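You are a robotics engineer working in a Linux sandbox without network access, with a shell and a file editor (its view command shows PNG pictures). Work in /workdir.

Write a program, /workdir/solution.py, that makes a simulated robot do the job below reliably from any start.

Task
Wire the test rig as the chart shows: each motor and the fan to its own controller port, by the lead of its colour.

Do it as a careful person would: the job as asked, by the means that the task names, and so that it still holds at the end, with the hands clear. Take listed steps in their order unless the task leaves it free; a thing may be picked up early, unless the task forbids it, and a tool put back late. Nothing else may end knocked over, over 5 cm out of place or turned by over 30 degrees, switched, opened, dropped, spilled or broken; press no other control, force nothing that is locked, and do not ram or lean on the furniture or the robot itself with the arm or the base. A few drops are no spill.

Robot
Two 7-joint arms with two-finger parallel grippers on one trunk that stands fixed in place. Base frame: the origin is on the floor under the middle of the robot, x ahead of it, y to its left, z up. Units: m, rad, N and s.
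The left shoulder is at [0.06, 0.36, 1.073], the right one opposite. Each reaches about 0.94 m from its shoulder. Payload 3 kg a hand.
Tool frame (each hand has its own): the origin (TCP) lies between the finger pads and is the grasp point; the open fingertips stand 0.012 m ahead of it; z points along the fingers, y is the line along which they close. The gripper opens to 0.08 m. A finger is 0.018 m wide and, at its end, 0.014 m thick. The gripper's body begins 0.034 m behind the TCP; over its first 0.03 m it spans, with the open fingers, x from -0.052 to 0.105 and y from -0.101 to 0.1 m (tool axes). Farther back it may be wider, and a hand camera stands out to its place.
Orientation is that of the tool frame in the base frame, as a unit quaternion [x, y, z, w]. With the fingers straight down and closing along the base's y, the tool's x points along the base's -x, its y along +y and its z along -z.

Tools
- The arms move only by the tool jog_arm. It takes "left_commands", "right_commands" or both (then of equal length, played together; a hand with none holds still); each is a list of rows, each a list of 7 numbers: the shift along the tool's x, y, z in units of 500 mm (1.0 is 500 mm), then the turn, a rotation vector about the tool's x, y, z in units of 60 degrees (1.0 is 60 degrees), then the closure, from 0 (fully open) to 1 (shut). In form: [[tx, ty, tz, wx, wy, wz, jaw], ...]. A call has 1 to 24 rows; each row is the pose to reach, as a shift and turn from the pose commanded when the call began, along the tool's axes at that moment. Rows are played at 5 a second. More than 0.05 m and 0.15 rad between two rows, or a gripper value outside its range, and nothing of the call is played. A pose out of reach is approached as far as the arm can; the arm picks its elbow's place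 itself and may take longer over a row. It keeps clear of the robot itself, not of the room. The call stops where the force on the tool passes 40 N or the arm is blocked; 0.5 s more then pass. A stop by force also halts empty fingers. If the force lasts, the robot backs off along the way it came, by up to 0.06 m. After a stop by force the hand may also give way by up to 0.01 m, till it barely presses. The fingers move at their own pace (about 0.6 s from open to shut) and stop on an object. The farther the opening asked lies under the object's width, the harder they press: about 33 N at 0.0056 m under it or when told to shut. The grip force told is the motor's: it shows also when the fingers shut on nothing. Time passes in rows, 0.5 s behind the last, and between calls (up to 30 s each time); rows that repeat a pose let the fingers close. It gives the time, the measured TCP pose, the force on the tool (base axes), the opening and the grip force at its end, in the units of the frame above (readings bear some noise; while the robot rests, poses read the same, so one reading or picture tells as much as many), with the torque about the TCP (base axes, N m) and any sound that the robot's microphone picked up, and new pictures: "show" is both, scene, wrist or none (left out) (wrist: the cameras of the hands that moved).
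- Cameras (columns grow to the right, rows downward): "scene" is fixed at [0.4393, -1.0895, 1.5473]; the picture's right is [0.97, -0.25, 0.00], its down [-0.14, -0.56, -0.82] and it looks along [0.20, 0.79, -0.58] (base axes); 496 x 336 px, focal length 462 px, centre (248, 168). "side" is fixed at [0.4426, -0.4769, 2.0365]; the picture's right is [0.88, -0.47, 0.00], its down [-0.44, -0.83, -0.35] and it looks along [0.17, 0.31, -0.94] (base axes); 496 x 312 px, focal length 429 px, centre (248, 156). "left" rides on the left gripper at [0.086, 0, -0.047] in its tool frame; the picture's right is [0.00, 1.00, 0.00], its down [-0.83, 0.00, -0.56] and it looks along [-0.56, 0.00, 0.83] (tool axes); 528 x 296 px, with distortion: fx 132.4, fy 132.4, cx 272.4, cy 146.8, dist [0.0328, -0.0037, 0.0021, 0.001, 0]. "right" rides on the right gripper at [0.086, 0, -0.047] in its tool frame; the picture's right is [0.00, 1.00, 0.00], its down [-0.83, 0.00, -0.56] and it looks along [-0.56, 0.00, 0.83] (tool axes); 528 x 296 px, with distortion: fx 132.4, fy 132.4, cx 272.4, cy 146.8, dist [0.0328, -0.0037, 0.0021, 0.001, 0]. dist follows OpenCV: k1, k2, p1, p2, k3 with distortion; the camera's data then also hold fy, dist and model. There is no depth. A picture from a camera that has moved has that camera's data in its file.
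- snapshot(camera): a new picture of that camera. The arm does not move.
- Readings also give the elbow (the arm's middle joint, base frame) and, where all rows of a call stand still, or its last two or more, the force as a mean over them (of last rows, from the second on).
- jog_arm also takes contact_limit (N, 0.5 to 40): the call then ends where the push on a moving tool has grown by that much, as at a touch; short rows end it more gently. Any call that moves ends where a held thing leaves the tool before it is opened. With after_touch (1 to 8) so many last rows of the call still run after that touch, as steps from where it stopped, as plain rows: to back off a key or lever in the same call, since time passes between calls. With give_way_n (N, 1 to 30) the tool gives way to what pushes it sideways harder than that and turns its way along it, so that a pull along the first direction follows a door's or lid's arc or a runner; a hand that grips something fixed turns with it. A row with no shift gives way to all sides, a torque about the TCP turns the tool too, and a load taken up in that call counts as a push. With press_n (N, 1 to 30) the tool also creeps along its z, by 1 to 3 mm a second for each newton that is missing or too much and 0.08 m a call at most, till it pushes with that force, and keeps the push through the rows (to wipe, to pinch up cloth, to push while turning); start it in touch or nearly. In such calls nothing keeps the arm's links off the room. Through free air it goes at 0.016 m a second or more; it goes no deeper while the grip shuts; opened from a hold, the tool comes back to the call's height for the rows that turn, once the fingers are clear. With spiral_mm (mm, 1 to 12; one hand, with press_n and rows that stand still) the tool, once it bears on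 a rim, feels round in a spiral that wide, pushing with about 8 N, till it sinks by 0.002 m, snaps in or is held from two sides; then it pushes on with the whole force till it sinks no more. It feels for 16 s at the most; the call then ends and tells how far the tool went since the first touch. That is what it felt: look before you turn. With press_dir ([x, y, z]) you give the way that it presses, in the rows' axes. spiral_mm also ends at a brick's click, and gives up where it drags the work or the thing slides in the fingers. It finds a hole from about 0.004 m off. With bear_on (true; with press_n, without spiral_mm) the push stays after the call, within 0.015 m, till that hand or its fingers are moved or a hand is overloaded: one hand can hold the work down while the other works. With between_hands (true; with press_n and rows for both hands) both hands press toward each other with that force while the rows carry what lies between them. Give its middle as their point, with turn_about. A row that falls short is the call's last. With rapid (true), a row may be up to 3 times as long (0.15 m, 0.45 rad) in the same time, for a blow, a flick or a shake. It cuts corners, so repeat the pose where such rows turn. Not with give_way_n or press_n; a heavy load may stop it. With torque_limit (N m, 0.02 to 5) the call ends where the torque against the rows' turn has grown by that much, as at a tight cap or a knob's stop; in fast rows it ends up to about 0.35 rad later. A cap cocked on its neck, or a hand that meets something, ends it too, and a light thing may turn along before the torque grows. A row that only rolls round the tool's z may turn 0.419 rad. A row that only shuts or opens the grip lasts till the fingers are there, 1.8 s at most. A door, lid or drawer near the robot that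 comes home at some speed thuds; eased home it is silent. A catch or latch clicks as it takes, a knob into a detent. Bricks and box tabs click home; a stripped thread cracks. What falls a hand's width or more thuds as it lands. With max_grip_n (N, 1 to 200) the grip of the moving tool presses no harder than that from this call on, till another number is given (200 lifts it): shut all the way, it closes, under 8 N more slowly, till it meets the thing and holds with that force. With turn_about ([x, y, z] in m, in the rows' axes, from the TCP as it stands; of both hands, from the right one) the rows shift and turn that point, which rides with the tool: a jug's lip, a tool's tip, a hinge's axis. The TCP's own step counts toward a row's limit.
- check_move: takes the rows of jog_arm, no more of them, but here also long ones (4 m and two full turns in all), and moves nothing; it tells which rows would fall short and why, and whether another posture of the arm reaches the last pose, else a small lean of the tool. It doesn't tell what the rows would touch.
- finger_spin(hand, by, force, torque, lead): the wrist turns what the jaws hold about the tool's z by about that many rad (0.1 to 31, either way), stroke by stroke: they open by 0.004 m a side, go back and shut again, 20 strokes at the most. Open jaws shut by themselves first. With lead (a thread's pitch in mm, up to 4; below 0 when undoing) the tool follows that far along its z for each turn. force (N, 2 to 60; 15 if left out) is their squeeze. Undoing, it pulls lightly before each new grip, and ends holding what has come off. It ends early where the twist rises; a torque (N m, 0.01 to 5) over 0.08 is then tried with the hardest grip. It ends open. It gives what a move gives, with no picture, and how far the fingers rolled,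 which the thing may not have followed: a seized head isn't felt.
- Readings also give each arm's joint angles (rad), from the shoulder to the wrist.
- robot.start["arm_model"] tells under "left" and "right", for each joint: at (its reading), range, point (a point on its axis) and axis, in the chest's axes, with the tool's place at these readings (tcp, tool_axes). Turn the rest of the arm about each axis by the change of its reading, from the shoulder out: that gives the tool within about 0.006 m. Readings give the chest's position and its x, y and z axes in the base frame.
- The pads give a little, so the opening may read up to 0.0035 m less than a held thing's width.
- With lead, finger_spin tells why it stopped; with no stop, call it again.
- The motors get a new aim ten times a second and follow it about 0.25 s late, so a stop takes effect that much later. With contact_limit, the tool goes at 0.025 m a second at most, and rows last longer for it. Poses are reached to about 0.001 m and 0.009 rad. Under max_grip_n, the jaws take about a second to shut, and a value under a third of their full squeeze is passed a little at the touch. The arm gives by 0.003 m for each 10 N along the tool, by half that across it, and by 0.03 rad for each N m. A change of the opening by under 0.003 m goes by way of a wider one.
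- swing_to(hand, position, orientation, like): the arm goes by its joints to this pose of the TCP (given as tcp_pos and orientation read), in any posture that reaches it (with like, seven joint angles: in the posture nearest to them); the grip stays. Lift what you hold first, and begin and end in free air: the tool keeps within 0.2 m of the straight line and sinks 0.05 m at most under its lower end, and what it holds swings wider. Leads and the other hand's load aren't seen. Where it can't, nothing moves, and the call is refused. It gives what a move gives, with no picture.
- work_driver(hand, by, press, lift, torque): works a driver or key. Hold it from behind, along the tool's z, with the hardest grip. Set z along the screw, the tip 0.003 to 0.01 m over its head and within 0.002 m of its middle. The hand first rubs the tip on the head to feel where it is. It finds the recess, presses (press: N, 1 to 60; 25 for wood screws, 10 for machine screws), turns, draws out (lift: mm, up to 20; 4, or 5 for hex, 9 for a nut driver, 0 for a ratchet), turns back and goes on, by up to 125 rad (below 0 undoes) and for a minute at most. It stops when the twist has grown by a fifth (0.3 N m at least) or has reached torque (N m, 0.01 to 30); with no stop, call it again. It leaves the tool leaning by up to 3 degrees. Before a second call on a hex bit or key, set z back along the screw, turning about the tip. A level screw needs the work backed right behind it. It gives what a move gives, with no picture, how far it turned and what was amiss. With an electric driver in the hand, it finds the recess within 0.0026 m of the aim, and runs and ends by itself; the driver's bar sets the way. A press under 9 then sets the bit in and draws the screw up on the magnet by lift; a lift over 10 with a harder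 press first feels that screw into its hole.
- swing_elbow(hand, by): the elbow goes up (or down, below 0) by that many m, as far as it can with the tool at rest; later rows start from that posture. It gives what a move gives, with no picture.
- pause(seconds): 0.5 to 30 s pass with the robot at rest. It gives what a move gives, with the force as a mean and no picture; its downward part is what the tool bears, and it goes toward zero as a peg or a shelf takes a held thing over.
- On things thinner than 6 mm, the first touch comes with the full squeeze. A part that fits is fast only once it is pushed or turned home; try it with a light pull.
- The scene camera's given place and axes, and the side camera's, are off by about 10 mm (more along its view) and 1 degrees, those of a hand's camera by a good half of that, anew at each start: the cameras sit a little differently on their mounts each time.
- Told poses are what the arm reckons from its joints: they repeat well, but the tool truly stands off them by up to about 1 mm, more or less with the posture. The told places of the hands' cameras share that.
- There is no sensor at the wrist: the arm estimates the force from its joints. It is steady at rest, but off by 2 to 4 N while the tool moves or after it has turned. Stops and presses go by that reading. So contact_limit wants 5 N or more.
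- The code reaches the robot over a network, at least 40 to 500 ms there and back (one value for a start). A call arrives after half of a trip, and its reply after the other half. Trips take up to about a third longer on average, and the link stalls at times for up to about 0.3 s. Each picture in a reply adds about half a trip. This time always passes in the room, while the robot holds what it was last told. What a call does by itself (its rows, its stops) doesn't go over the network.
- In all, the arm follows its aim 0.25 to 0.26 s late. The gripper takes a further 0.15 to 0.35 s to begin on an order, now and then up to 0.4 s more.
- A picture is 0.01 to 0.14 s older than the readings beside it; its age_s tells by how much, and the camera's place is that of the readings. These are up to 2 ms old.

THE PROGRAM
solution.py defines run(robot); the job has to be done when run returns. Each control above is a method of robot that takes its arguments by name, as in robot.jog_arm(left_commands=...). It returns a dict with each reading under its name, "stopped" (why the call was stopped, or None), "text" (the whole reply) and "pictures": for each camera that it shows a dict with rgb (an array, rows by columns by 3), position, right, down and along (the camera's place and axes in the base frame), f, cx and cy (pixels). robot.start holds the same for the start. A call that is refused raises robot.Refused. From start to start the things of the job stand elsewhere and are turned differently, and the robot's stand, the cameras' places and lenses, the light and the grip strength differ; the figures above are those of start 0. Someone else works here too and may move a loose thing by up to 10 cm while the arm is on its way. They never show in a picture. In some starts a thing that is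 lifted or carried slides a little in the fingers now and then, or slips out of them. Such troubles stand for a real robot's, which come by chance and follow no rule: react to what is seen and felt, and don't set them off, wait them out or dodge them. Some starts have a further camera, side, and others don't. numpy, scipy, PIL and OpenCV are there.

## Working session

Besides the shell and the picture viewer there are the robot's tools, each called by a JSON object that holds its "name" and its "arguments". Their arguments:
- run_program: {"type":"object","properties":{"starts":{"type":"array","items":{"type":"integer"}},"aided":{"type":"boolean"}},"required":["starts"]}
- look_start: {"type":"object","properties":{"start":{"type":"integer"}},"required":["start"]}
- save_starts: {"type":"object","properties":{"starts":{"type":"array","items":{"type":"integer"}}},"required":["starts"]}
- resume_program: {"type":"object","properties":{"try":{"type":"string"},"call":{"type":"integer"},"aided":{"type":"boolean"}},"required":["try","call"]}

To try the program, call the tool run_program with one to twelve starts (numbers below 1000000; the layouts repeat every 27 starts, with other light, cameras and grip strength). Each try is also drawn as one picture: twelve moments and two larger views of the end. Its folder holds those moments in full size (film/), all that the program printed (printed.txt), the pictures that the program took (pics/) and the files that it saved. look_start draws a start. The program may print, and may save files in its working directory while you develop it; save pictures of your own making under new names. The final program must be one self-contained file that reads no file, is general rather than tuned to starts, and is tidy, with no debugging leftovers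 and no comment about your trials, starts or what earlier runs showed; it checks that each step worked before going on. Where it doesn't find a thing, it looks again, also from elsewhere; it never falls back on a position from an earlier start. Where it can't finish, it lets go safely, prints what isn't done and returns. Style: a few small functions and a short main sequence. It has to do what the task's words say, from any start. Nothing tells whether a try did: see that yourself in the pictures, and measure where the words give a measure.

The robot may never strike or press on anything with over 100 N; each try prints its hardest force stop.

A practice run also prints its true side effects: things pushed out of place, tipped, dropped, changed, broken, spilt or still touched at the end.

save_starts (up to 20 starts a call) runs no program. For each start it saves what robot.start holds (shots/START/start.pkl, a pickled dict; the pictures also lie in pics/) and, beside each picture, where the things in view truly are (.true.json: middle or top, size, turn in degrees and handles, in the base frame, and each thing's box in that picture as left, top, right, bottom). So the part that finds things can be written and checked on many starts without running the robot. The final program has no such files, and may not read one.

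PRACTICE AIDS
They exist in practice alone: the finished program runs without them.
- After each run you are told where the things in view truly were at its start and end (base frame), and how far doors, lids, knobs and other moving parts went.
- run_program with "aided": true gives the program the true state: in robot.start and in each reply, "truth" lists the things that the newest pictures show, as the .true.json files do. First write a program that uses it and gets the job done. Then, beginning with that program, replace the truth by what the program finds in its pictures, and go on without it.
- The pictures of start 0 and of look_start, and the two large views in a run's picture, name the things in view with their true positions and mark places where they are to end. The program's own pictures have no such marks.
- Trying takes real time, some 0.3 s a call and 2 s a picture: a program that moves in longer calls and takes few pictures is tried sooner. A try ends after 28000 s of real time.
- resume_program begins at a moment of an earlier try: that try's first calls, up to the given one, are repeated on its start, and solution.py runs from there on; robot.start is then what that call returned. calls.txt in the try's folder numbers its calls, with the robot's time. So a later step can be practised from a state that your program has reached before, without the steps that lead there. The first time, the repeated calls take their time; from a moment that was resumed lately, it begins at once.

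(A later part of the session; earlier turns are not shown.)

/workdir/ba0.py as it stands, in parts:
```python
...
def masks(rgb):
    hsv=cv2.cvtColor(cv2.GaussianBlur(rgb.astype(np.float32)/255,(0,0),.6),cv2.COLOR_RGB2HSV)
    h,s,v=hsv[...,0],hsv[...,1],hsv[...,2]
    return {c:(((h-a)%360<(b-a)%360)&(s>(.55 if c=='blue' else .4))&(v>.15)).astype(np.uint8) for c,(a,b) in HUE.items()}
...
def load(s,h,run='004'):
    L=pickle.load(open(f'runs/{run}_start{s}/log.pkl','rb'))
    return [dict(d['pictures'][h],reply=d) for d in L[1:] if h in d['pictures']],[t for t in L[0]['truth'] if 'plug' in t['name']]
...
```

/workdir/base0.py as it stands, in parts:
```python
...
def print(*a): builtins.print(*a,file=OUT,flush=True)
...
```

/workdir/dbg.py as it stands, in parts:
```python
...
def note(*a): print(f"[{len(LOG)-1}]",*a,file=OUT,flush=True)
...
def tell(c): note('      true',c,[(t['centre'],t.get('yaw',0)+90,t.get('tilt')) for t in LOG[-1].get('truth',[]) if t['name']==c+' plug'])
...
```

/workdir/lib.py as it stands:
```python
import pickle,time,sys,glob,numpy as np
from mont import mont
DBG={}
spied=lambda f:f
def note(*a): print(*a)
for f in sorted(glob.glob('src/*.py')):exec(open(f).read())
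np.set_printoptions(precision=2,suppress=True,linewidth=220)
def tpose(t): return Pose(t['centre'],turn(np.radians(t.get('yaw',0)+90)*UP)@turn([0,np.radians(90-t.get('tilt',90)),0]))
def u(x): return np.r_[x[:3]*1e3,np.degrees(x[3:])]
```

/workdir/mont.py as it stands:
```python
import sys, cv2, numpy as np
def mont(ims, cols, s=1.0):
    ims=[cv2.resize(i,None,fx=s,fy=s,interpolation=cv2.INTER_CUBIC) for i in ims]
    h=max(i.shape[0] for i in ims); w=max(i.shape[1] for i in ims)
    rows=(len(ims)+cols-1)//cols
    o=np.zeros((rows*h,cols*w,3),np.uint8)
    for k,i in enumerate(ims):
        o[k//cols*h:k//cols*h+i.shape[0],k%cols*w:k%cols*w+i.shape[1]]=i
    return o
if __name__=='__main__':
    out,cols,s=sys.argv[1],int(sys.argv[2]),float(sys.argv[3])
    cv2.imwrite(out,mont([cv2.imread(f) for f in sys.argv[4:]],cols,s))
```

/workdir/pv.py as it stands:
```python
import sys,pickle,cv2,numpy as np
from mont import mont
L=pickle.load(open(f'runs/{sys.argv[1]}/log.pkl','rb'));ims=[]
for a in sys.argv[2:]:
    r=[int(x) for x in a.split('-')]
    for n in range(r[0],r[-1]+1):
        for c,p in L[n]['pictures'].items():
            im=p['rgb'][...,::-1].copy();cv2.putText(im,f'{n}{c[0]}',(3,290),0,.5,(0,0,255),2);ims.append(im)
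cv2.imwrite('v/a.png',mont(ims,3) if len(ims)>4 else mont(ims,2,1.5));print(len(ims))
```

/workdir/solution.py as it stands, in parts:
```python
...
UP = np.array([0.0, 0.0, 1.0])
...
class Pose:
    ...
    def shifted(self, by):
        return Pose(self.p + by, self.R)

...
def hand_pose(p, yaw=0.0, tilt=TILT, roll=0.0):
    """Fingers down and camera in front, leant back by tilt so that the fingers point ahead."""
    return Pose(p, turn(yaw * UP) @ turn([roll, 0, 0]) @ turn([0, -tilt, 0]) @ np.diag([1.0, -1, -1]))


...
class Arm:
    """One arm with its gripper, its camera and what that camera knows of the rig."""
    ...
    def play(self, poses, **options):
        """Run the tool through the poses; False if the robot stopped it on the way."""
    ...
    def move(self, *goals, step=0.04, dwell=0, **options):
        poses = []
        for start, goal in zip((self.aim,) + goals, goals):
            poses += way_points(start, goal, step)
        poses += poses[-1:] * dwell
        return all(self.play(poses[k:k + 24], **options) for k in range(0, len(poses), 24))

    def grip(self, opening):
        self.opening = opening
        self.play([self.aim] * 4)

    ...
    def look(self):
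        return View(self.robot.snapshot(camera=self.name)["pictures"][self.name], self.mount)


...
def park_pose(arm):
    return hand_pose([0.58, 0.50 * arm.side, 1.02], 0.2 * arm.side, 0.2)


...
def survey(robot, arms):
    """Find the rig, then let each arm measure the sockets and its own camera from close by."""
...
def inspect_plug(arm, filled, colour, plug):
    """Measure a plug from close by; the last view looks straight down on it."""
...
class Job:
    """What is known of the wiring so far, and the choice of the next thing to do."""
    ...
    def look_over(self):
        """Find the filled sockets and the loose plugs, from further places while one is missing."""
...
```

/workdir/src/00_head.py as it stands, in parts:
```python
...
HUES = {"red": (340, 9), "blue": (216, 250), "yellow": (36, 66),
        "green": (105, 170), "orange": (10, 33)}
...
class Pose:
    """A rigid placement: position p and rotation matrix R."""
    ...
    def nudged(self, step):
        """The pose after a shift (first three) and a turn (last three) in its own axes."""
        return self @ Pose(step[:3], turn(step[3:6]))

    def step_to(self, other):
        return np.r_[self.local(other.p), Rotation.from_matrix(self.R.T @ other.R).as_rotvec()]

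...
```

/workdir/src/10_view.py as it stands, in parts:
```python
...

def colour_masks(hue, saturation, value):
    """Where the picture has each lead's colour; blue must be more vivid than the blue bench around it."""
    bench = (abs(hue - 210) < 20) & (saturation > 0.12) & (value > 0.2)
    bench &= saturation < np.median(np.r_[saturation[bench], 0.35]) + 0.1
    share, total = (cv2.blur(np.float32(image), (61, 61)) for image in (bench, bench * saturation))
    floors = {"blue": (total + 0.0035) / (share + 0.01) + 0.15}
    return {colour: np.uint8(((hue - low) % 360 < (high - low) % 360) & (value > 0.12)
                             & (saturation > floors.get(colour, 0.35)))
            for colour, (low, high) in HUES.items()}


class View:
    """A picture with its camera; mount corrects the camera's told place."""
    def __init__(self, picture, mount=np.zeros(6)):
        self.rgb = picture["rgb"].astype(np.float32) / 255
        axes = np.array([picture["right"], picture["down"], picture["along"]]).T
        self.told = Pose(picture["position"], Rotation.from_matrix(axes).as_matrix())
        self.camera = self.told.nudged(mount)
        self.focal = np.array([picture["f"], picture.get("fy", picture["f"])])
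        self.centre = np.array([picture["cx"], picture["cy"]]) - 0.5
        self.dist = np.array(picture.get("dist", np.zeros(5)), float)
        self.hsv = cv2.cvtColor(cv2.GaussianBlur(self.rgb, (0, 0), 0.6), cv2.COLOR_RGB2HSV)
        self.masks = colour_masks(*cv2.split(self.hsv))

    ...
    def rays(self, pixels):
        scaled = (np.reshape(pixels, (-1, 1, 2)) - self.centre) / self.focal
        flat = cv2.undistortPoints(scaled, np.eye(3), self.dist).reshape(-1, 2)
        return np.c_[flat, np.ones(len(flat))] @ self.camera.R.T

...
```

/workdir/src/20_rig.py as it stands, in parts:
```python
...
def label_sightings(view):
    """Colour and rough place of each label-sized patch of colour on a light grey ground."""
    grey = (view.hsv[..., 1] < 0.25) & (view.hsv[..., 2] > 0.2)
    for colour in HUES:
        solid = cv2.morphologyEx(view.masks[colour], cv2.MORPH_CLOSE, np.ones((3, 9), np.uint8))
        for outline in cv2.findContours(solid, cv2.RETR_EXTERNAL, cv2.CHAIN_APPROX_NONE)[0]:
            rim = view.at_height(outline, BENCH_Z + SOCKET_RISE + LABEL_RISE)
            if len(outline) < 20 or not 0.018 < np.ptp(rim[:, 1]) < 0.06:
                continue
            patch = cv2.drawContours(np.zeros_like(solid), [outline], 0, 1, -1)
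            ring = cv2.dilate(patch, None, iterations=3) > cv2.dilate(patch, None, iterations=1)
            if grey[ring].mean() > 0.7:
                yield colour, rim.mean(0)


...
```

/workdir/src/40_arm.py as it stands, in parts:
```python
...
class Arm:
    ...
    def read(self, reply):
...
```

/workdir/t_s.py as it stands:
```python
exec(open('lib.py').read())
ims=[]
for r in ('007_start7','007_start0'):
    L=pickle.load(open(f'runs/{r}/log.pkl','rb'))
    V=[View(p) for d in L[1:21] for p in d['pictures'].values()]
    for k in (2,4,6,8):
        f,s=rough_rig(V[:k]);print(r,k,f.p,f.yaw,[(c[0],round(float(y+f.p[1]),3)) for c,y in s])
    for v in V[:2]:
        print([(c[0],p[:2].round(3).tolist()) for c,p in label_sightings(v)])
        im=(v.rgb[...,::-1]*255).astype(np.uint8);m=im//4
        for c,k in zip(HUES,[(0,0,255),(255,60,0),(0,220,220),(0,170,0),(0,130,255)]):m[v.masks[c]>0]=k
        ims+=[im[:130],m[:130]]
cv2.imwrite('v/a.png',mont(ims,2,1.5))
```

View /workdir/v/a.png

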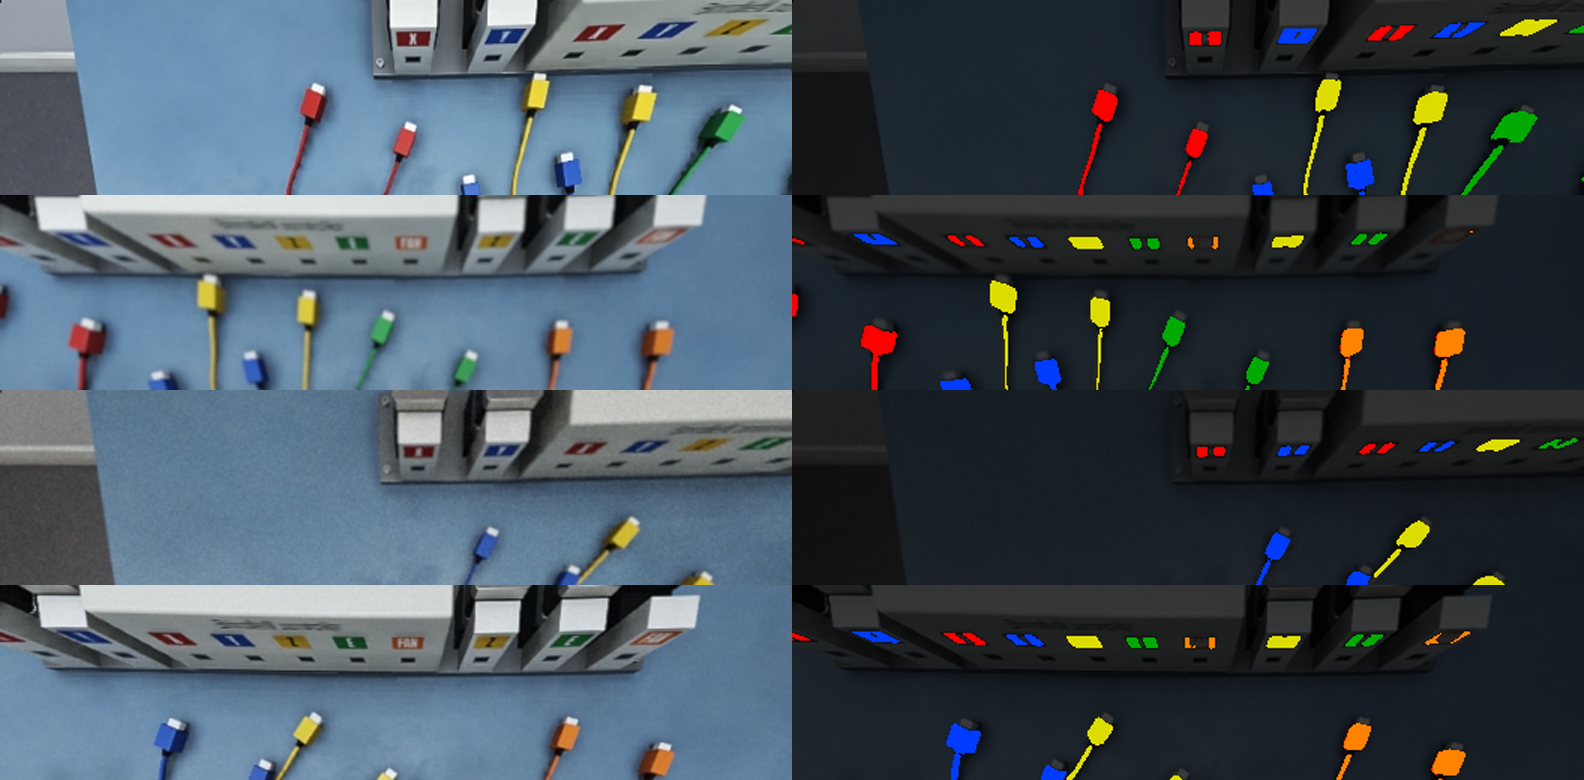

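```bash
cd /workdir && python - <<'E'
s=open('src/10_view.py').read()
s=s.replace("def colour_masks(hue, saturation, value):","def colour_masks(hsv, vivid):")
s=s.replace('''    bench = (abs(hue''','''    hue, saturation, value = cv2.split(hsv)
    bench = (abs(hue''')
s=s.replace("floors.get(colour, 0.35)","floors.get(colour, vivid)")
s=s.replace("colour_masks(*cv2.split(self.hsv))","colour_masks(self.hsv, 0.35)")
s=s.replace('''        self.rgb = picture["rgb"].astype(np.float32) / 255
''','''        self.rgb = white_balanced(picture["rgb"].astype(np.float32) / 255)
''')
s=s.replace('''def colour_masks''','''def white_balanced(rgb):
    """A hand camera's picture with the gripper's grey body, at its lower edge, made neutral."""
    grey = np.median(rgb[-10:, 150:-150], axis=(0, 1)) + 0.01
    return rgb * np.clip(grey.mean() / grey, 0.85, 1.15)


def colour_masks''')
open('src/10_view.py','w').write(s)
s=open('src/20_rig.py').read()
s=s.replace('''    for colour in HUES:
        solid = cv2.morphologyEx(view.masks[colour], cv2''','''    for colour, mask in colour_masks(view.hsv, 0.2).items():
        solid = cv2.morphologyEx(mask, cv2''')
open('src/20_rig.py','w').write(s)
E
python t_s.py | cut -c1-260; cat > t_wb.py <<'E'
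exec(open('lib.py').read())
N=set()
for s in range(0,40):
    d=pickle.load(open(f'shots/{s}/start.pkl','rb'))
    o=[]
    for h in ('left','right'):
        r=d['pictures'][h]['rgb']/255;g=np.median(r[-10:,150:-150],axis=(0,1));o+=[*(g/g.mean()),g.mean()]
    if s%3==0:print(s,np.array(o))
for r in ('007_start0','007_start3','007_start10','007_start7'):
    L=pickle.load(open(f'runs/{r}/log.pkl','rb'))
    for d in L:
        for t in d.get('truth',[]):
            if t['name'] not in N and 'plug' not in t['name'] and 'lead' not in t['name']:N.add(t['name']);print({k:v for k,v in t.items() if k!='box'})
    for n in (8,10):
        p=list(L[n]['pictures'].values())[0];r=p['rgb']/255;g=np.median(r[-10:,150:-150],axis=(0,1))
        t=r[:40].reshape(-1,3);t=t[(np.ptp(t,axis=1)<.12)&(t.min(1)>.45)];w=np.median(t,0);print(g/g.mean(),w/w.mean())
E
python t_wb.py
```

```text
007_start7 2 [0.8  0.17 0.77] -0.019999999999999685 [('r', 0.019), ('r', 0.167), ('b', 0.088), ('b', -0.03), ('y', -0.079), ('y', -0.242), ('g', -0.126), ('g', -0.307), ('o', -0.173), ('o', -0.37)]
007_start7 4 [0.8  0.17 0.77] -0.019999999999999685 [('r', 0.017), ('r', 0.165), ('b', -0.031), ('b', 0.091), ('y', -0.079), ('y', -0.243), ('g', -0.127), ('g', -0.307), ('o', -0.174), ('o', -0.371)]
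007_start7 6 [0.8  0.1  0.77] -0.019999999999999685 [('r', 0.017), ('r', 0.165), ('b', -0.031), ('b', 0.091), ('y', -0.079), ('y', -0.242), ('g', -0.127), ('g', -0.307), ('o', -0.174), ('o', -0.37)]
007_start7 8 [ 0.8  -0.17  0.77] -0.019999999999999685 [('r', 0.017), ('r', 0.165), ('b', -0.031), ('b', 0.091), ('y', -0.079), ('y', -0.242), ('g', -0.128), ('g', -0.307), ('o', -0.174), ('o', -0.37)]
[('r', [0.803, 0.167]), ('r', [0.803, 0.022]), ('b', [0.803, 0.094]), ('b', [0.803, -0.029]), ('y', [0.803, -0.079])]
[('r', [0.795, 0.016]), ('b', [0.795, -0.032]), ('b', [0.795, 0.083]), ('y', [0.795, -0.079]), ('y', [0.796, -0.242]), ('g', [0.796, -0.126]), ('g', [0.796, -0.307]), ('o', [0.796, -0.173]), ('o', [0.796, -0.37])]
007_start0 2 [ 0.79 -0.03  0.77] 3.3306690738754696e-16 [('r', 0.024), ('r', 0.163), ('b', 0.092), ('b', -0.024), ('y', -0.071), ('y', -0.238), ('g', -0.119), ('g', -0.303), ('o', -0.17), ('o', -0.368)]
007_start0 4 [ 0.79 -0.12  0.77] 3.3306690738754696e-16 [('r', 0.024), ('r', 0.163), ('b', -0.024), ('b', 0.094), ('y', -0.074), ('y', -0.238), ('g', -0.122), ('g', -0.304), ('o', -0.17), ('o', -0.368)]
007_start0 6 [0.79 0.09 0.77] 3.3306690738754696e-16 [('r', 0.023), ('r', 0.163), ('b', -0.024), ('b', 0.093), ('y', -0.074), ('y', -0.239), ('g', -0.122), ('g', -0.304), ('o', -0.169), ('o', -0.368)]
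007_start0 8 [ 0.79 -0.12  0.77] 3.3306690738754696e-16 [('r', 0.023), ('r', 0.163), ('b', -0.024), ('b', 0.093), ('y', -0.074), ('y', -0.239), ('g', -0.122), ('g', -0.304), ('o', -0.169), ('o', -0.368)]
[('r', [0.792, 0.163]), ('r', [0.793, 0.026]), ('b', [0.792, 0.094]), ('b', [0.793, -0.022]), ('y', [0.793, -0.069]), ('g', [0.794, -0.117])]
[('r', [0.609, 0.145]), ('r', [0.644, 0.075]), ('r', [0.792, 0.021]), ('b', [0.792, -0.027]), ('b', [0.792, 0.089]), ('y', [0.652, -0.131]), ('y', [0.791, -0.238]), ('y', [0.792, -0.074]), ('g', [0.791, -0.122]), ('g', [0.791, -0.303]), ('o', [0.791, -0.17]), 
0 [0.99 1.   1.01 0.29 0.96 1.   1.04 0.38]
3 [1.1  0.98 0.93 0.3  1.1  0.98 0.92 0.4 ]
6 [1.07 1.01 0.92 0.35 1.04 1.01 0.95 0.54]
9 [1.05 1.   0.95 0.28 0.98 1.02 1.   0.64]
12 [1.04 1.   0.95 0.31 1.02 1.   0.98 0.34]
15 [0.99 0.99 1.03 0.73 1.   0.98 1.02 0.24]
18 [1.03 0.99 0.97 0.2  1.05 1.   0.95 0.34]
21 [0.97 1.   1.03 0.57 0.98 1.   1.02 0.23]
24 [1.07 1.   0.93 0.62 1.07 1.02 0.92 0.65]
27 [1.04 1.01 0.95 0.73 1.04 1.01 0.96 0.47]
30 [0.97 0.99 1.04 0.72 1.   1.   1.01 0.27]
33 [0.88 1.01 1.11 0.38 1.   1.   0.99 0.55]
36 [0.98 0.99 1.04 0.71 1.02 0.99 0.99 0.65]
39 [1.04 1.   0.96 0.64 1.04 1.   0.95 0.29]
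{'name': 'wiring chart', 'centre': [1.072, -0.034, 0.873], 'size': [0.42, 0.193, 0.265], 'yaw': -81.0, 'tilt': 0, 'foot_top_z': [0.74, 1.005]}
[0.9  1.01 1.1 ] [0.98 1.   1.01]
[0.95 1.   1.04] [0.99 1.   1.01]
[1.04 0.99 0.97] [1.05 1.   0.95]Traceback (most recent call last):
  File "/workdir/t_wb.py", line 15, in <module>
    p=list(L[n]['pictures'].values())[0];r=p['rgb']/255;g=np.median(r[-10:,150:-150],axis=(0,1))
      ~~~~~~~~~~~~~~~~~~~~~~~~~~~~~~~^^^
IndexError: list index out of range
```

```bash
cd /workdir && python - <<'E'
s=open('src/10_view.py').read()
i=s.index('def white_balanced');j=s.index('def colour_masks')
s=s[:i]+'''def to_hsv(rgb):
    return cv2.cvtColor(cv2.GaussianBlur(np.float32(rgb), (0, 0), 0.6), cv2.COLOR_RGB2HSV)


'''+s[j:]
s=s.replace('white_balanced(picture["rgb"].astype(np.float32) / 255)','picture["rgb"].astype(np.float32) / 255')
s=s.replace('cv2.cvtColor(cv2.GaussianBlur(self.rgb, (0, 0), 0.6), cv2.COLOR_RGB2HSV)','to_hsv(self.rgb)')
open('src/10_view.py','w').write(s)
s=open('src/20_rig.py').read()
s=s.replace('''    for colour, mask in colour_masks(view.hsv, 0.2).items():
''','''    white = np.median(np.r_[view.rgb[(view.hsv[..., 1] < 0.17) & (view.hsv[..., 2] > 0.5)], [[1, 1, 1]]], 0)
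    for colour, mask in colour_masks(to_hsv(view.rgb * white.mean() / white), 0.22).items():
''')
open('src/20_rig.py','w').write(s)
E
python t_s.py | grep "start. 2"| cut -c1-260
cat > exp2.py <<'E'
@spied
def run(robot):
    arms=[Arm(robot,n) for n in ('left','right')];survey(robot,arms);job=Job(arms);job.look_over()
    arms[1].move(park_pose(arms[1]));A=arms[0]
    E=sorted([e for e in job.errands if e.plug.p[1]>-.05],key=lambda e:-e.plug.p[0])
    for k,e in enumerate(E[:3]):
        try:P,_=inspect_plug(A,(),e.colour,e.plug)
        except Trouble: continue
        tell(e.colour)
        if k<2:
            A.grip(0);H=hand_pose(P.p+[.001,0,.0065+.0147+.003])
            A.move(H.shifted(.03*UP));A.move(H,step=.01,dwell=2);note('hover',A.pose.p,A.force)
            A.play([A.aim]*6+[A.aim.shifted([-.004*i,0,0]) for i in range(1,13)],press_n=(5,8)[k],press_dir=(-UP@A.aim.R).tolist());note('dragged',A.pose.p,A.force)
            A.look();tell(e.colour);A.move(A.aim.shifted(.05*UP));tell(e.colour)
        else:
            A.opening=.014;H=P@hand_pose([-.03,0,.0105])
            A.move(H.shifted(.05*UP),dwell=2);A.move(H,step=.005,contact_limit=9);A.grip(0);note('cord',A.width,A.pose.p-H.p);A.look()
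            A.move(A.aim.shifted(.01*UP),A.aim.shifted([-.04,0,.01]),step=.01);tell(e.colour);A.look();A.move(A.aim.shifted(.04*UP));tell(e.colour)
            A.move(A.aim.shifted(-.049*UP),step=.01);A.grip(.015);A.move(A.aim.shifted(.05*UP));tell(e.colour)
    # the rig's heights
    A.opening=.08
    for y in (0,1,2,3):
        A.move(hand_pose([.69,A.rig.seats[y].p[1]-.03,.84],tilt=.9),dwell=1);A.look()
    DBG['m']=A.mount
E
cat dbg.py src/*.py exp2.py > solution.py
```

```text
007_start7 2 [0.8  0.17 0.77] -0.019999999999999685 [('r', 0.019), ('r', 0.167), ('b', 0.089), ('b', -0.03), ('y', -0.079), ('y', -0.242), ('g', -0.127), ('g', -0.307), ('o', -0.174), ('o', -0.37)]
007_start0 2 [ 0.79 -0.03  0.77] 3.3306690738754696e-16 [('r', 0.023), ('r', 0.163), ('b', 0.092), ('b', -0.024), ('y', -0.072), ('y', -0.238), ('g', -0.119), ('g', -0.303), ('o', -0.17), ('o', -0.368)]
```

{"name": "run_program", "arguments": {"starts": [7,10,13], "aided": true}}

```text
start 7: the program ran to its end; ended at 133 s after 82 calls; force stops 0; side effects: none; picture: runs/008_start7/film.png
truly, at the start (base frame, m): red lead middle [0.663, 0.248, 0.743]; red plug middle [0.767, 0.261, 0.746], turned -112.0 degrees; red plug middle [0.73, 0.168, 0.746], turned -112.0 degrees; blue lead middle [0.597, 0.03, 0.744]; blue plug middle [0.676, 0.097, 0.746], turned -79.0 degrees; blue plug middle [0.697, -0.001, 0.747], turned -79.0 degrees; yellow lead middle [0.675, 0.001, 0.743]; yellow plug middle [0.773, 0.038, 0.746], turned -98.0 degrees; yellow plug middle [0.759, -0.062, 0.746], turned -98.0 degrees; green lead middle [0.635, -0.147, 0.743]; green plug middle [0.739, -0.14, 0.746], turned -115.0 degrees; green plug middle [0.697, -0.231, 0.746], turned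 -115.0 degrees; orange lead middle [0.633, -0.378, 0.743]; orange plug middle [0.726, -0.331, 0.746], turned -92.0 degrees; orange plug middle [0.723, -0.431, 0.746], turned -92.0 degrees
truly, at the end (base frame, m): red lead middle [0.62, 0.246, 0.743]; red plug middle [0.722, 0.261, 0.746], turned -112.0 degrees; red plug middle [0.69, 0.168, 0.746], turned -110.0 degrees; blue lead middle [0.597, 0.03, 0.744]; blue plug middle [0.676, 0.097, 0.746], turned -79.0 degrees; blue plug middle [0.697, -0.001, 0.747], turned -78.0 degrees; yellow lead middle [0.661, 0.003, 0.743]; yellow plug middle [0.742, 0.039, 0.746], turned -107.0 degrees; yellow plug middle [0.759, -0.061, 0.746], turned -100.0 degrees; green lead middle [0.635, -0.147, 0.743]; green plug middle [0.739, -0.14, 0.746], turned -115.0 degrees; green plug middle [0.697, -0.231, 0.746], turned -115.0 degrees; orange lead middle [0.633, -0.378, 0.743]; orange plug middle [0.726, -0.331, 0.746], turned -92.0 degrees; orange plug middle [0.723, -0.431, 0.746], turned -92.0 degrees; wiring chart middle [1.069, -0.016, 0.873], turned -79.0 degrees

start 10: the program ran to its end; ended at 110 s after 82 calls; force stops 1, the hardest at 40 N; side effects: none; picture: runs/008_start10/film.png
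truly, at the start (base frame, m): red lead middle [0.668, 0.222, 0.743]; red plug middle [0.731, 0.305, 0.746], turned -66.0 degrees; red plug middle [0.772, 0.213, 0.746], turned -66.0 degrees; blue lead middle [0.645, 0.082, 0.743]; blue plug middle [0.726, 0.148, 0.746], turned -80.0 degrees; blue plug middle [0.744, 0.049, 0.746], turned -80.0 degrees; yellow lead middle [0.654, -0.048, 0.743]; yellow plug middle [0.749, -0.005, 0.746], turned -94.0 degrees; yellow plug middle [0.741, -0.105, 0.746], turned -94.0 degrees; green lead middle [0.635, -0.102, 0.744]; green plug middle [0.731, -0.061, 0.746], turned -95.0 degrees; green plug middle [0.721, -0.161, 0.746], turned -95.0 degrees; orange lead middle [0.538, -0.212, 0.742]; orange plug middle [0.642, -0.209, 0.746], turned -117.0 degrees; orange plug middle [0.597, -0.298, 0.746], turned -117.0 degrees
truly, at the end (base frame, m): red lead middle [0.645, 0.228, 0.743]; red plug middle [0.731, 0.305, 0.746], turned -66.0 degrees; red plug middle [0.73, 0.212, 0.746], turned -62.0 degrees; blue lead middle [0.625, 0.093, 0.743]; blue plug middle [0.726, 0.148, 0.746], turned -82.0 degrees; blue plug middle [0.704, 0.051, 0.746], turned -80.0 degrees; yellow lead middle [0.634, -0.052, 0.743]; yellow plug middle [0.707, -0.003, 0.746], turned -97.0 degrees; yellow plug middle [0.741, -0.105, 0.746], turned -95.0 degrees; green lead middle [0.635, -0.104, 0.744]; green plug middle [0.731, -0.061, 0.746], turned -95.0 degrees; green plug middle [0.721, -0.161, 0.746], turned -95.0 degrees; orange lead middle [0.538, -0.212, 0.742]; orange plug middle [0.642, -0.209, 0.746], turned -117.0 degrees; orange plug middle [0.597, -0.298, 0.746], turned -117.0 degrees; wiring chart middle [1.002, 0.035, 0.873], turned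 -90.0 degrees

start 13: the program ran to its end; ended at 140 s after 82 calls; force stops 1, the hardest at 40 N; side effects: none; picture: runs/008_start13/film.png
truly, at the start (base frame, m): red lead middle [0.557, 0.045, 0.743]; red plug middle [0.628, 0.121, 0.746], turned -72.0 degrees; red plug middle [0.66, 0.026, 0.746], turned -72.0 degrees; blue lead middle [0.676, 0.1, 0.743]; blue plug middle [0.772, 0.109, 0.746], turned -114.0 degrees; blue plug middle [0.732, 0.018, 0.746], turned -114.0 degrees; yellow lead middle [0.621, -0.052, 0.743]; yellow plug middle [0.724, -0.037, 0.746], turned -110.0 degrees; yellow plug middle [0.689, -0.131, 0.746], turned -110.0 degrees; green lead middle [0.596, -0.236, 0.743]; green plug middle [0.692, -0.196, 0.746], turned -97.0 degrees; green plug middle [0.681, -0.296, 0.746], turned -96.0 degrees; orange lead middle [0.593, -0.402, 0.743]; orange plug middle [0.69, -0.365, 0.746], turned -98.0 degrees; orange plug middle [0.676, -0.464, 0.746], turned -98.0 degrees
truly, at the end (base frame, m): red lead middle [0.554, 0.044, 0.742]; red plug middle [0.623, 0.127, 0.746], turned -66.0 degrees; red plug middle [0.655, 0.024, 0.746], turned -70.0 degrees; blue lead middle [0.669, 0.103, 0.743]; blue plug middle [0.764, 0.108, 0.746], turned -120.0 degrees; blue plug middle [0.717, 0.012, 0.747], turned -121.0 degrees; yellow lead middle [0.598, -0.065, 0.743]; yellow plug middle [0.684, -0.038, 0.746], turned -110.0 degrees; yellow plug middle [0.689, -0.131, 0.746], turned -105.0 degrees; green lead middle [0.596, -0.236, 0.743]; green plug middle [0.692, -0.196, 0.746], turned -97.0 degrees; green plug middle [0.681, -0.296, 0.746], turned -96.0 degrees; orange lead middle [0.593, -0.402, 0.743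]; orange plug middle [0.69, -0.365, 0.746], turned -98.0 degrees; orange plug middle [0.676, -0.464, 0.746], turned -98.0 degrees; wiring chart middle [1.05, -0.139, 0.873], turned -107.0 degrees
```

```bash
cd /workdir && for s in 7 10 13; do grep -v "LOOK\|free fit\|mount" runs/008_start$s/out.txt | cut -c1-170; done; python pv.py 008_start10 74-82
```

```text
[44]    fit (0.7719 0.0382 0.7461 yaw -8.1 up -0.8) 0.12428632545980967 cover 0.0 err [-1.1  0.   0.1  1.2  0.8 -0.2]
[44]       true yellow [([0.773, 0.038, 0.746], -8.0, 90), ([0.759, -0.062, 0.746], -8.0, 90)]
[47] hover [0.775 0.041 0.767] [1.2 0.1 0. ]
[48] dragged [0.729 0.04  0.769] [3.  1.3 5.7]
[49]       true yellow [([0.736, 0.037, 0.75], -18.0, 107), ([0.759, -0.061, 0.746], -9.0, 90)]
[50]       true yellow [([0.742, 0.039, 0.746], -17.0, 90), ([0.759, -0.061, 0.746], -10.0, 90)]
[54]    fit (0.7658 0.2613 0.7462 yaw -21.8 up -0.6) 0.109381707363045 cover 0.0 err [-1.2 -0.1  0.2 -0.6  0.6  0.3]
[54]       true red [([0.767, 0.261, 0.746], -22.0, 90), ([0.73, 0.168, 0.746], -22.0, 90)]
[57] hover [0.764 0.261 0.767] [-1.6  2.3  1.7]
[58] dragged [0.718 0.261 0.767] [4.7 2.2 6.8]
[59]       true red [([0.722, 0.261, 0.746], -24.0, 90), ([0.73, 0.168, 0.746], -21.0, 90)]
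[60]       true red [([0.722, 0.261, 0.746], -24.0, 90), ([0.73, 0.168, 0.746], -21.0, 90)]
[64]    fit (0.7289 0.1687 0.7457 yaw -20.7 up -0.5) 0.11884912209358289 cover 0.0 err [-1.3  0.3 -0.3  1.5  0.5  0.3]
[64]       true red [([0.722, 0.261, 0.746], -24.0, 90), ([0.73, 0.168, 0.746], -21.0, 90)]
[66]    >> stopped in row 11 (left hand): the force on the tool changed by as much as was asked; the commanded pose now lies on the row's line, as far along as the tool g
[67] cord 0.0029 [-0.002  0.    -0.001]
[69]       true red [([0.722, 0.261, 0.746], -23.0, 90), ([0.69, 0.168, 0.753], -21.0, 85)]
[71]       true red [([0.722, 0.261, 0.746], -23.0, 90), ([0.689, 0.169, 0.793], -21.0, 84)]
[74]       true red [([0.722, 0.261, 0.746], -22.0, 90), ([0.69, 0.168, 0.746], -20.0, 90)]
[82] wall 140.10185408592224 cpu 10.064996124
[44]    fit (0.7717 0.2137 0.7455 yaw 23.8 up 0.4) 0.10765946542272542 cover 0.0 err [-0.   0.8 -0.5  0.7 -0.4 -0.2]
[44]       true red [([0.731, 0.305, 0.746], 24.0, 90), ([0.772, 0.213, 0.746], 24.0, 90)]
[47] hover [0.774 0.215 0.769] [ 3.1  2.4 -2. ]
[48] dragged [0.727 0.216 0.767] [6.1 2.4 2.6]
[49]       true red [([0.731, 0.305, 0.746], 24.0, 90), ([0.73, 0.212, 0.746], 28.0, 90)]
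[50]       true red [([0.731, 0.305, 0.746], 24.0, 90), ([0.73, 0.212, 0.746], 28.0, 90)]
[54]    fit (0.7483 -0.0052 0.7451 yaw -4.1 up 0.3) 0.10475414864784605 cover 0.0 err [-0.7 -0.2 -0.9  1.7 -0.3 -0.1]
[54]       true yellow [([0.749, -0.005, 0.746], -4.0, 90), ([0.741, -0.105, 0.746], -4.0, 90)]
[57]    >> stopped in row 5 (left hand): the force on the tool passed its limit at 40 N (the readings are from after the stop); the commanded pose is now the measured one
[57] hover [ 0.748 -0.005  0.768] [ 4.8  2.4 -1.9]
[58] dragged [ 0.704 -0.005  0.768] [10.5  3.1  7.4]
[59]       true yellow [([0.705, -0.005, 0.746], -9.0, 90), ([0.741, -0.105, 0.746], -5.0, 90)]
[60]       true yellow [([0.707, -0.003, 0.746], -7.0, 90), ([0.741, -0.105, 0.746], -5.0, 90)]
[64]    fit (0.7440 0.0496 0.7451 yaw 10.3 up 0.2) 0.16067123990633744 cover 0.0 err [ 0.1  0.6 -0.9  0.7 -0.2  0.3]
[64]       true blue [([0.726, 0.148, 0.746], 10.0, 90), ([0.744, 0.049, 0.746], 10.0, 90)]
[66]    >> stopped in row 11 (left hand): the force on the tool changed by as much as was asked; the commanded pose now lies on the row's line, as far along as the tool g
[67] cord 0.0026 [-0.004  0.    -0.   ]
[69]       true blue [([0.726, 0.148, 0.746], 10.0, 90), ([0.704, 0.05, 0.756], 9.0, 89)]
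[71]       true blue [([0.726, 0.148, 0.746], 9.0, 90), ([0.704, 0.05, 0.796], 8.0, 90)]
[74]       true blue [([0.726, 0.148, 0.746], 8.0, 90), ([0.704, 0.051, 0.746], 10.0, 90)]
[82] wall 124.2346179485321 cpu 10.334145186
[44]    fit (0.7719 0.1099 0.7457 yaw -23.8 up -0.7) 0.2229915140980527 cover 0.0 err [-0.5  0.8 -0.3  0.9  0.7  0.2]
[44]       true blue [([0.772, 0.109, 0.746], -24.0, 90), ([0.732, 0.018, 0.746], -24.0, 90)]
[47] hover [0.775 0.11  0.771] [ 1.   0.4 -0.3]
[48] dragged [0.727 0.11  0.756] [ 1.2 -0.5 -0.5]
[49]       true blue [([0.763, 0.108, 0.747], -30.0, 93), ([0.732, 0.018, 0.746], -24.0, 90)]
[50]       true blue [([0.763, 0.108, 0.746], -30.0, 90), ([0.732, 0.018, 0.746], -24.0, 90)]
[54]    fit (0.7318 0.0181 0.7452 yaw -23.8 up -0.7) 0.2244760872688287 cover 0.0 err [-0.2 -0.  -0.8  0.7  0.7  0.2]
[54]       true blue [([0.763, 0.108, 0.746], -30.0, 90), ([0.732, 0.018, 0.746], -24.0, 90)]
[57] hover [0.733 0.019 0.769] [-0.3  0.4 -0.9]
[58]    >> stopped in row 18 (left hand): the force on the tool passed its limit at 40 N (the readings are from after the stop); the commanded pose is now the measured on
[58] dragged [0.69  0.018 0.762] [ 1.1 -0.1 -1.1]
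[59]       true blue [([0.764, 0.108, 0.746], -30.0, 90), ([0.717, 0.012, 0.747], -31.0, 90)]
[60]       true blue [([0.764, 0.108, 0.746], -30.0, 90), ([0.717, 0.012, 0.747], -31.0, 90)]
[64]    fit (0.7238 -0.0363 0.7453 yaw -19.9 up -0.6) 0.11046550995285134 cover 0.0 err [-0.4  0.6 -0.7  1.9  0.6  0.1]
[64]       true yellow [([0.724, -0.037, 0.746], -20.0, 90), ([0.689, -0.131, 0.746], -20.0, 90)]
[67] cord 0.0027 [ 0.    -0.     0.001]
[69]       true yellow [([0.684, -0.037, 0.754], -20.0, 88), ([0.689, -0.131, 0.746], -18.0, 90)]
[71]       true yellow [([0.684, -0.037, 0.793], -19.0, 87), ([0.689, -0.131, 0.746], -15.0, 90)]
[74]       true yellow [([0.684, -0.038, 0.746], -20.0, 90), ([0.689, -0.131, 0.746], -15.0, 90)]
[82] wall 146.49584984779358 cpu 9.74369225
4
```

View /workdir/v/a.png

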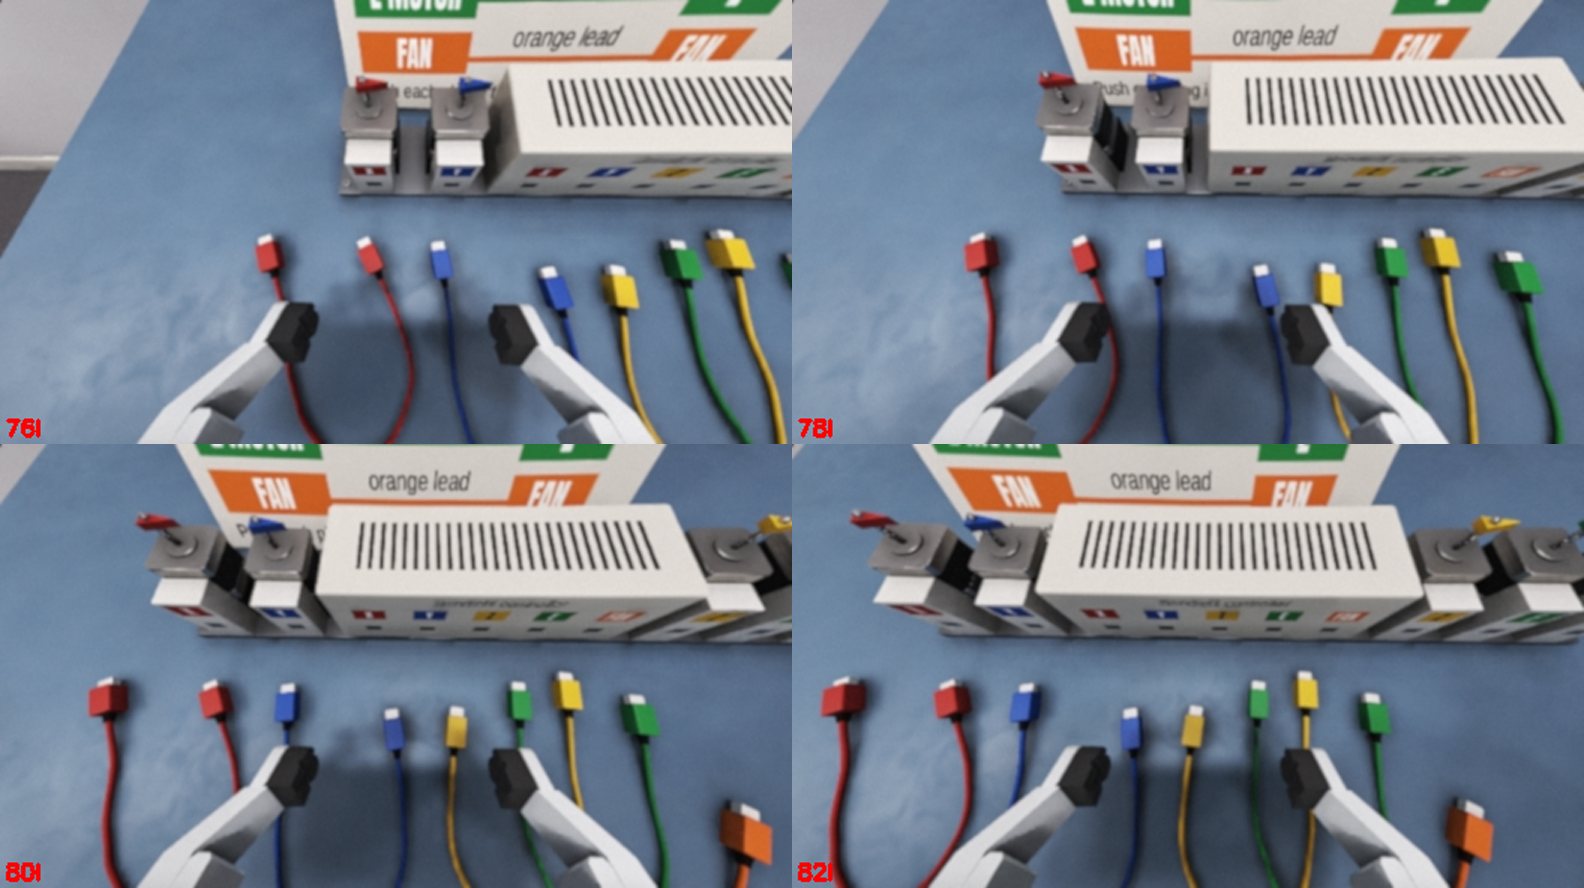

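```bash
cd /workdir && cat > t_h.py <<'E'
exec(open('lib.py').read())
np.set_printoptions(precision=3)
L=pickle.load(open('runs/008_start10/log.pkl','rb'));m=pickle.load(open('runs/008_start10/dbg.pkl','rb'))['m']
def tri(o):
    A=np.zeros((3,3));b=np.zeros(3)
    for n,x,y in o:
        v=View(L[n]['pictures']['left'],m);r=v.rays(np.array([x%792,y%444])/1.5)[0];r/=np.linalg.norm(r);M=np.eye(3)-np.outer(r,r);A+=M;b+=M@v.camera.p
    return np.linalg.solve(A,b)
print('flag',tri([(76,467,83),(78,1157,82),(80,259,521),(82,981,521)]))
print('ctrl',tri([(78,1212,152),(80,318,595),(82,1037,594)]))
print('motor',tri([(76,460,121),(78,1157,120),(80,296,558),(82,1012,559)]))
print('box',tri([(76,456,166),(78,1156,165),(80,283,606),(82,1001,605)]))
np.set_printoptions(precision=1)
# tracking errors
L=pickle.load(open('runs/007_start0/log.pkl','rb'))
def P(d,h):return Pose(d[h+'_tcp_pos'],Rotation.from_quat(d[h+'_orientation']).as_matrix())
aim={h:P(L[0],h) for h in ('left','right')}
for n,d in enumerate(L[1:],1):
    if d['call']=='swing_to':aim[d['args']['hand']]=P(d,d['args']['hand']);print(n,'swing',(P(d,d['args']['hand']).p-d['args']['position'])*1e3)
    if d['call']!='jog_arm':continue
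    h='left' if 'left_commands' in d['args'] else 'right';rows=np.array(d['args'][h+'_commands']);old=aim[h]
    aim[h]=aim[h].nudged(rows[-1,:6]*([.5]*3+[np.pi/3]*3))
    if 50<n<135:print(n,h[0],len(rows),'%.1f'%(d['time_s']-L[n-1]['time_s']),(aim[h].p-old.p)*1e3,'err',(P(d,h).p-aim[h].p)*1e3,u(aim[h].step_to(P(d,h)))[3:],[k for k in d['args'] if 'comm' not in k])
    if d['stopped'] or 'press_n' in d['args']:aim[h]=P(d,h)
E
python t_h.py
```

```text
flag [0.841 0.139 0.827]
ctrl [0.794 0.1   0.815]
motor [0.836 0.138 0.8  ]
box [0.798 0.141 0.795]
2 swing [-0.6 -1.   0.1]
4 swing [ 0.4 -0.2  0.1]Traceback (most recent call last):
  File "/workdir/t_h.py", line 23, in <module>
    if 50<n<135:print(n,h[0],len(rows),'%.1f'%(d['time_s']-L[n-1]['time_s']),(aim[h].p-old.p)*1e3,'err',(P(d,h).p-aim[h].p)*1e3,u(aim[h].step_to(P(d,h)))[3:],[k for k in d['args'] if 'comm' not in k])
                                                           ~~~~~~^^^^^^^^^^
KeyError: 'time_s'
```

```bash
cd /workdir && sed -i "s/'%.1f'%(d\['time_s'\]-L\[n-1\]\['time_s'\])/d['time_s']/; s/50<n<135/72<n<135/" t_h.py && python t_h.py | tail -n +7
```

```text
74 r 9 117.9 [ -50. -330.  130.] err [-0.5  0.   0. ] [-0.1 -0.  -0.2] []
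75 l 5 119.5 [  1.  -55.3 -84. ] err [ 2.5 -0.1  3.3] [-0.1  0.2 -0.4] []
77 l 4 121.2 [ 37.  -31.3  -4.6] err [2.5 0.6 3.4] [-0.1  0.2 -0.4] []
79 l 6 123.5 [54.3  1.9  6.4] err [3.1 0.6 3.4] [-0.2  0.2 -0.4] []
80 l 1 124.3 [  0.   0. -25.] err [3.2 0.3 4. ] [-0.1  0.2 -0.4] []
81 l 7 126.4 [  0.   0. -25.] err [2.7 0.1 3.4] [-0.2  0.2 -0.4] ['contact_limit']
82 l 4 128.2 [0. 0. 0.] err [2.7 0.1 3.4] [-0.2  0.2 -0.4] []
83 l 8 130.4 [31.   4.6 52.3] err [ 2.5 -0.1  4.1] [-0.1  0.3 -0.4] []
85 l 8 133.0 [ 16.4  -0.  -26.1] err [3.  0.6 3.7] [-0.5  0.2 -0.6] ['contact_limit']
86 l 3 136.4 [0. 0. 0.] err [12.5 -0.2  2.3] [-0.1 -1.8 -0.2] ['press_n', 'spiral_mm', 'press_dir']
87 l 3 137.7 [-2.5  0.   0. ] err [ 2.4 -0.  -0.1] [-0.   0.2  0. ] []
88 l 1 138.5 [ 2.5 -0.   0. ] err [-0.1  0.   0. ] [0. 0. 0.] []
89 l 4 140.5 [0. 0. 0.] err [-0.1  0.  -0.1] [0. 0. 0.] []
90 l 3 141.8 [ 0.  0. 50.] err [ 0.  -0.1 -0.8] [0. 0. 0.] []
91 l 6 143.8 [-152.2   80.4   53.6] err [-0.5 -0.1  0.1] [ 0.1 -0.   0. ] []
92 swing [0.  0.2 0.4]
93 l 2 145.9 [ 0.  -0.2 -0.4] err [-0.1  0.4  0. ] [ 0.1 -0.1  0.1] []
95 r 10 148.9 [  50.  330. -130.] err [-1.4  0.4 -1.6] [-0.4 -0.   0.1] []
97 l 9 152.9 [-50. 330. 130.] err [-0.2 -1.3 -1.3] [-0.   0.1  0. ] []
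98 r 9 155.5 [ -26.  -248.2  -84. ] err [-1.3 -0.3 -0.6] [-0.1  0.1 -0.1] []
100 r 4 157.2 [37.  29.4 -5. ] err [-1.1  0.4 -1. ] [-0.1  0.1 -0.2] []
102 r 11 160.5 [56.3  3.4  6.5] err [-1.1  0.3 -0.5] [-0.   0.  -0.4] []
103 r 1 161.4 [  0.   0. -25.] err [-0.6 -0.4 -0.1] [ 0.1 -0.  -0.4] []
104 r 7 163.4 [  0.   0. -25.] err [-0.8 -0.5 -0.7] [-0.   0.  -0.4] ['contact_limit']
105 r 4 165.2 [0. 0. 0.] err [-0.7 -0.5 -0.7] [-0.1  0.   0. ] []
106 r 13 168.5 [56.3 15.7 52.2] err [-1.1  0.1 -0.6] [ 0.   0.3 -0. ] []
108 r 8 171.0 [ 13.9  -0.  -27.8] err [-1.1  0.1 -1.4] [ 0.  -0.  -0.2] ['contact_limit']
109 r 3 175.8 [0. 0. 0.] err [12.2 -0.8  0.2] [ 0.1 -1.4 -0.1] ['press_n', 'spiral_mm', 'press_dir']
110 r 3 177.0 [-2.5  0.   0. ] err [ 2.4 -0.   0. ] [-0.   0.1 -0. ] []
111 r 1 177.9 [ 2.5 -0.   0. ] err [-0.1  0.   0. ] [0. 0. 0.] []
112 r 4 179.7 [0. 0. 0.] err [-0.1  0.   0. ] [0. 0. 0.] []
113 r 3 180.9 [ 0.  0. 50.] err [ 0.3  0.1 -0.3] [ 0.  -0.1  0. ] []
114 r 8 183.3 [-149.8  200.5   57.8] err [-0.4  0.7  0.1] [ 0.1 -0.2  0.1] []
115 swing [-0.3 -0.5  0.5]
116 l 10 187.8 [  50. -330. -130.] err [-0.3 -0.2 -0.3] [-0.1  0.1 -0. ] []
118 r 2 189.1 [ 0.3  0.5 -0.5] err [ 0.3  0.3 -0.1] [-0.   0.1  0.2] []
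120 l 9 193.0 [-50. 330. 130.] err [-0.8 -1.3 -0.6] [0.1 0.2 0. ] []
121 r 7 195.0 [-39.5 132.6 -84. ] err [ 0.3 -0.2 -0.9] [-0.1 -0.3 -0.1] []
123 r 4 196.7 [37.  29.1 -5. ] err [-0.1 -0.2 -0.6] [ 0.  -0.3 -0.2] []
125 r 7 199.2 [54.4  2.5  7. ] err [-0.6  0.2 -1. ] [-0.1 -0.1 -0. ] []
126 r 1 200.1 [  0.   0. -25.] err [ 0.2 -0.2 -0.4] [-0.1 -0.2 -0.1] []
127 r 7 202.1 [  0.   0. -25.] err [ 0.2 -0.   0.1] [-0.1 -0.2 -0.1] ['contact_limit']
128 r 4 204.0 [0. 0. 0.] err [-0.  -0.3  0. ] [-0.1 -0.1 -0.3] []
129 r 9 206.4 [ 72.  -21.5  51.6] err [ 0.1  0.4 -0.7] [ 0.1 -0.2  0.1] []
131 r 8 208.9 [ 13.6  -0.  -26.8] err [-0.2  0.4 -1.2] [-0.   0.3  0.1] ['contact_limit']
132 r 3 213.4 [0. 0. 0.] err [12.   0.1 -0.2] [-0.4 -1.9 -0.4] ['press_n', 'spiral_mm', 'press_dir']
133 r 3 214.6 [-2.5  0.   0. ] err [ 2.4 -0.  -0.1] [0.1 0.2 0. ] []
134 r 1 215.5 [ 2.5 -0.   0. ] err [-0.1  0.   0. ] [0. 0. 0.] []
179 swing [-0.1  0.1  0.1]
202 swing [ 0.2 -0.6  0. ]
307 swing [ 0.5 -0.6  0.3]
330 swing [0.1 0.2 0.3]
372 swing [ 0.1  0.1 -0.2]
```

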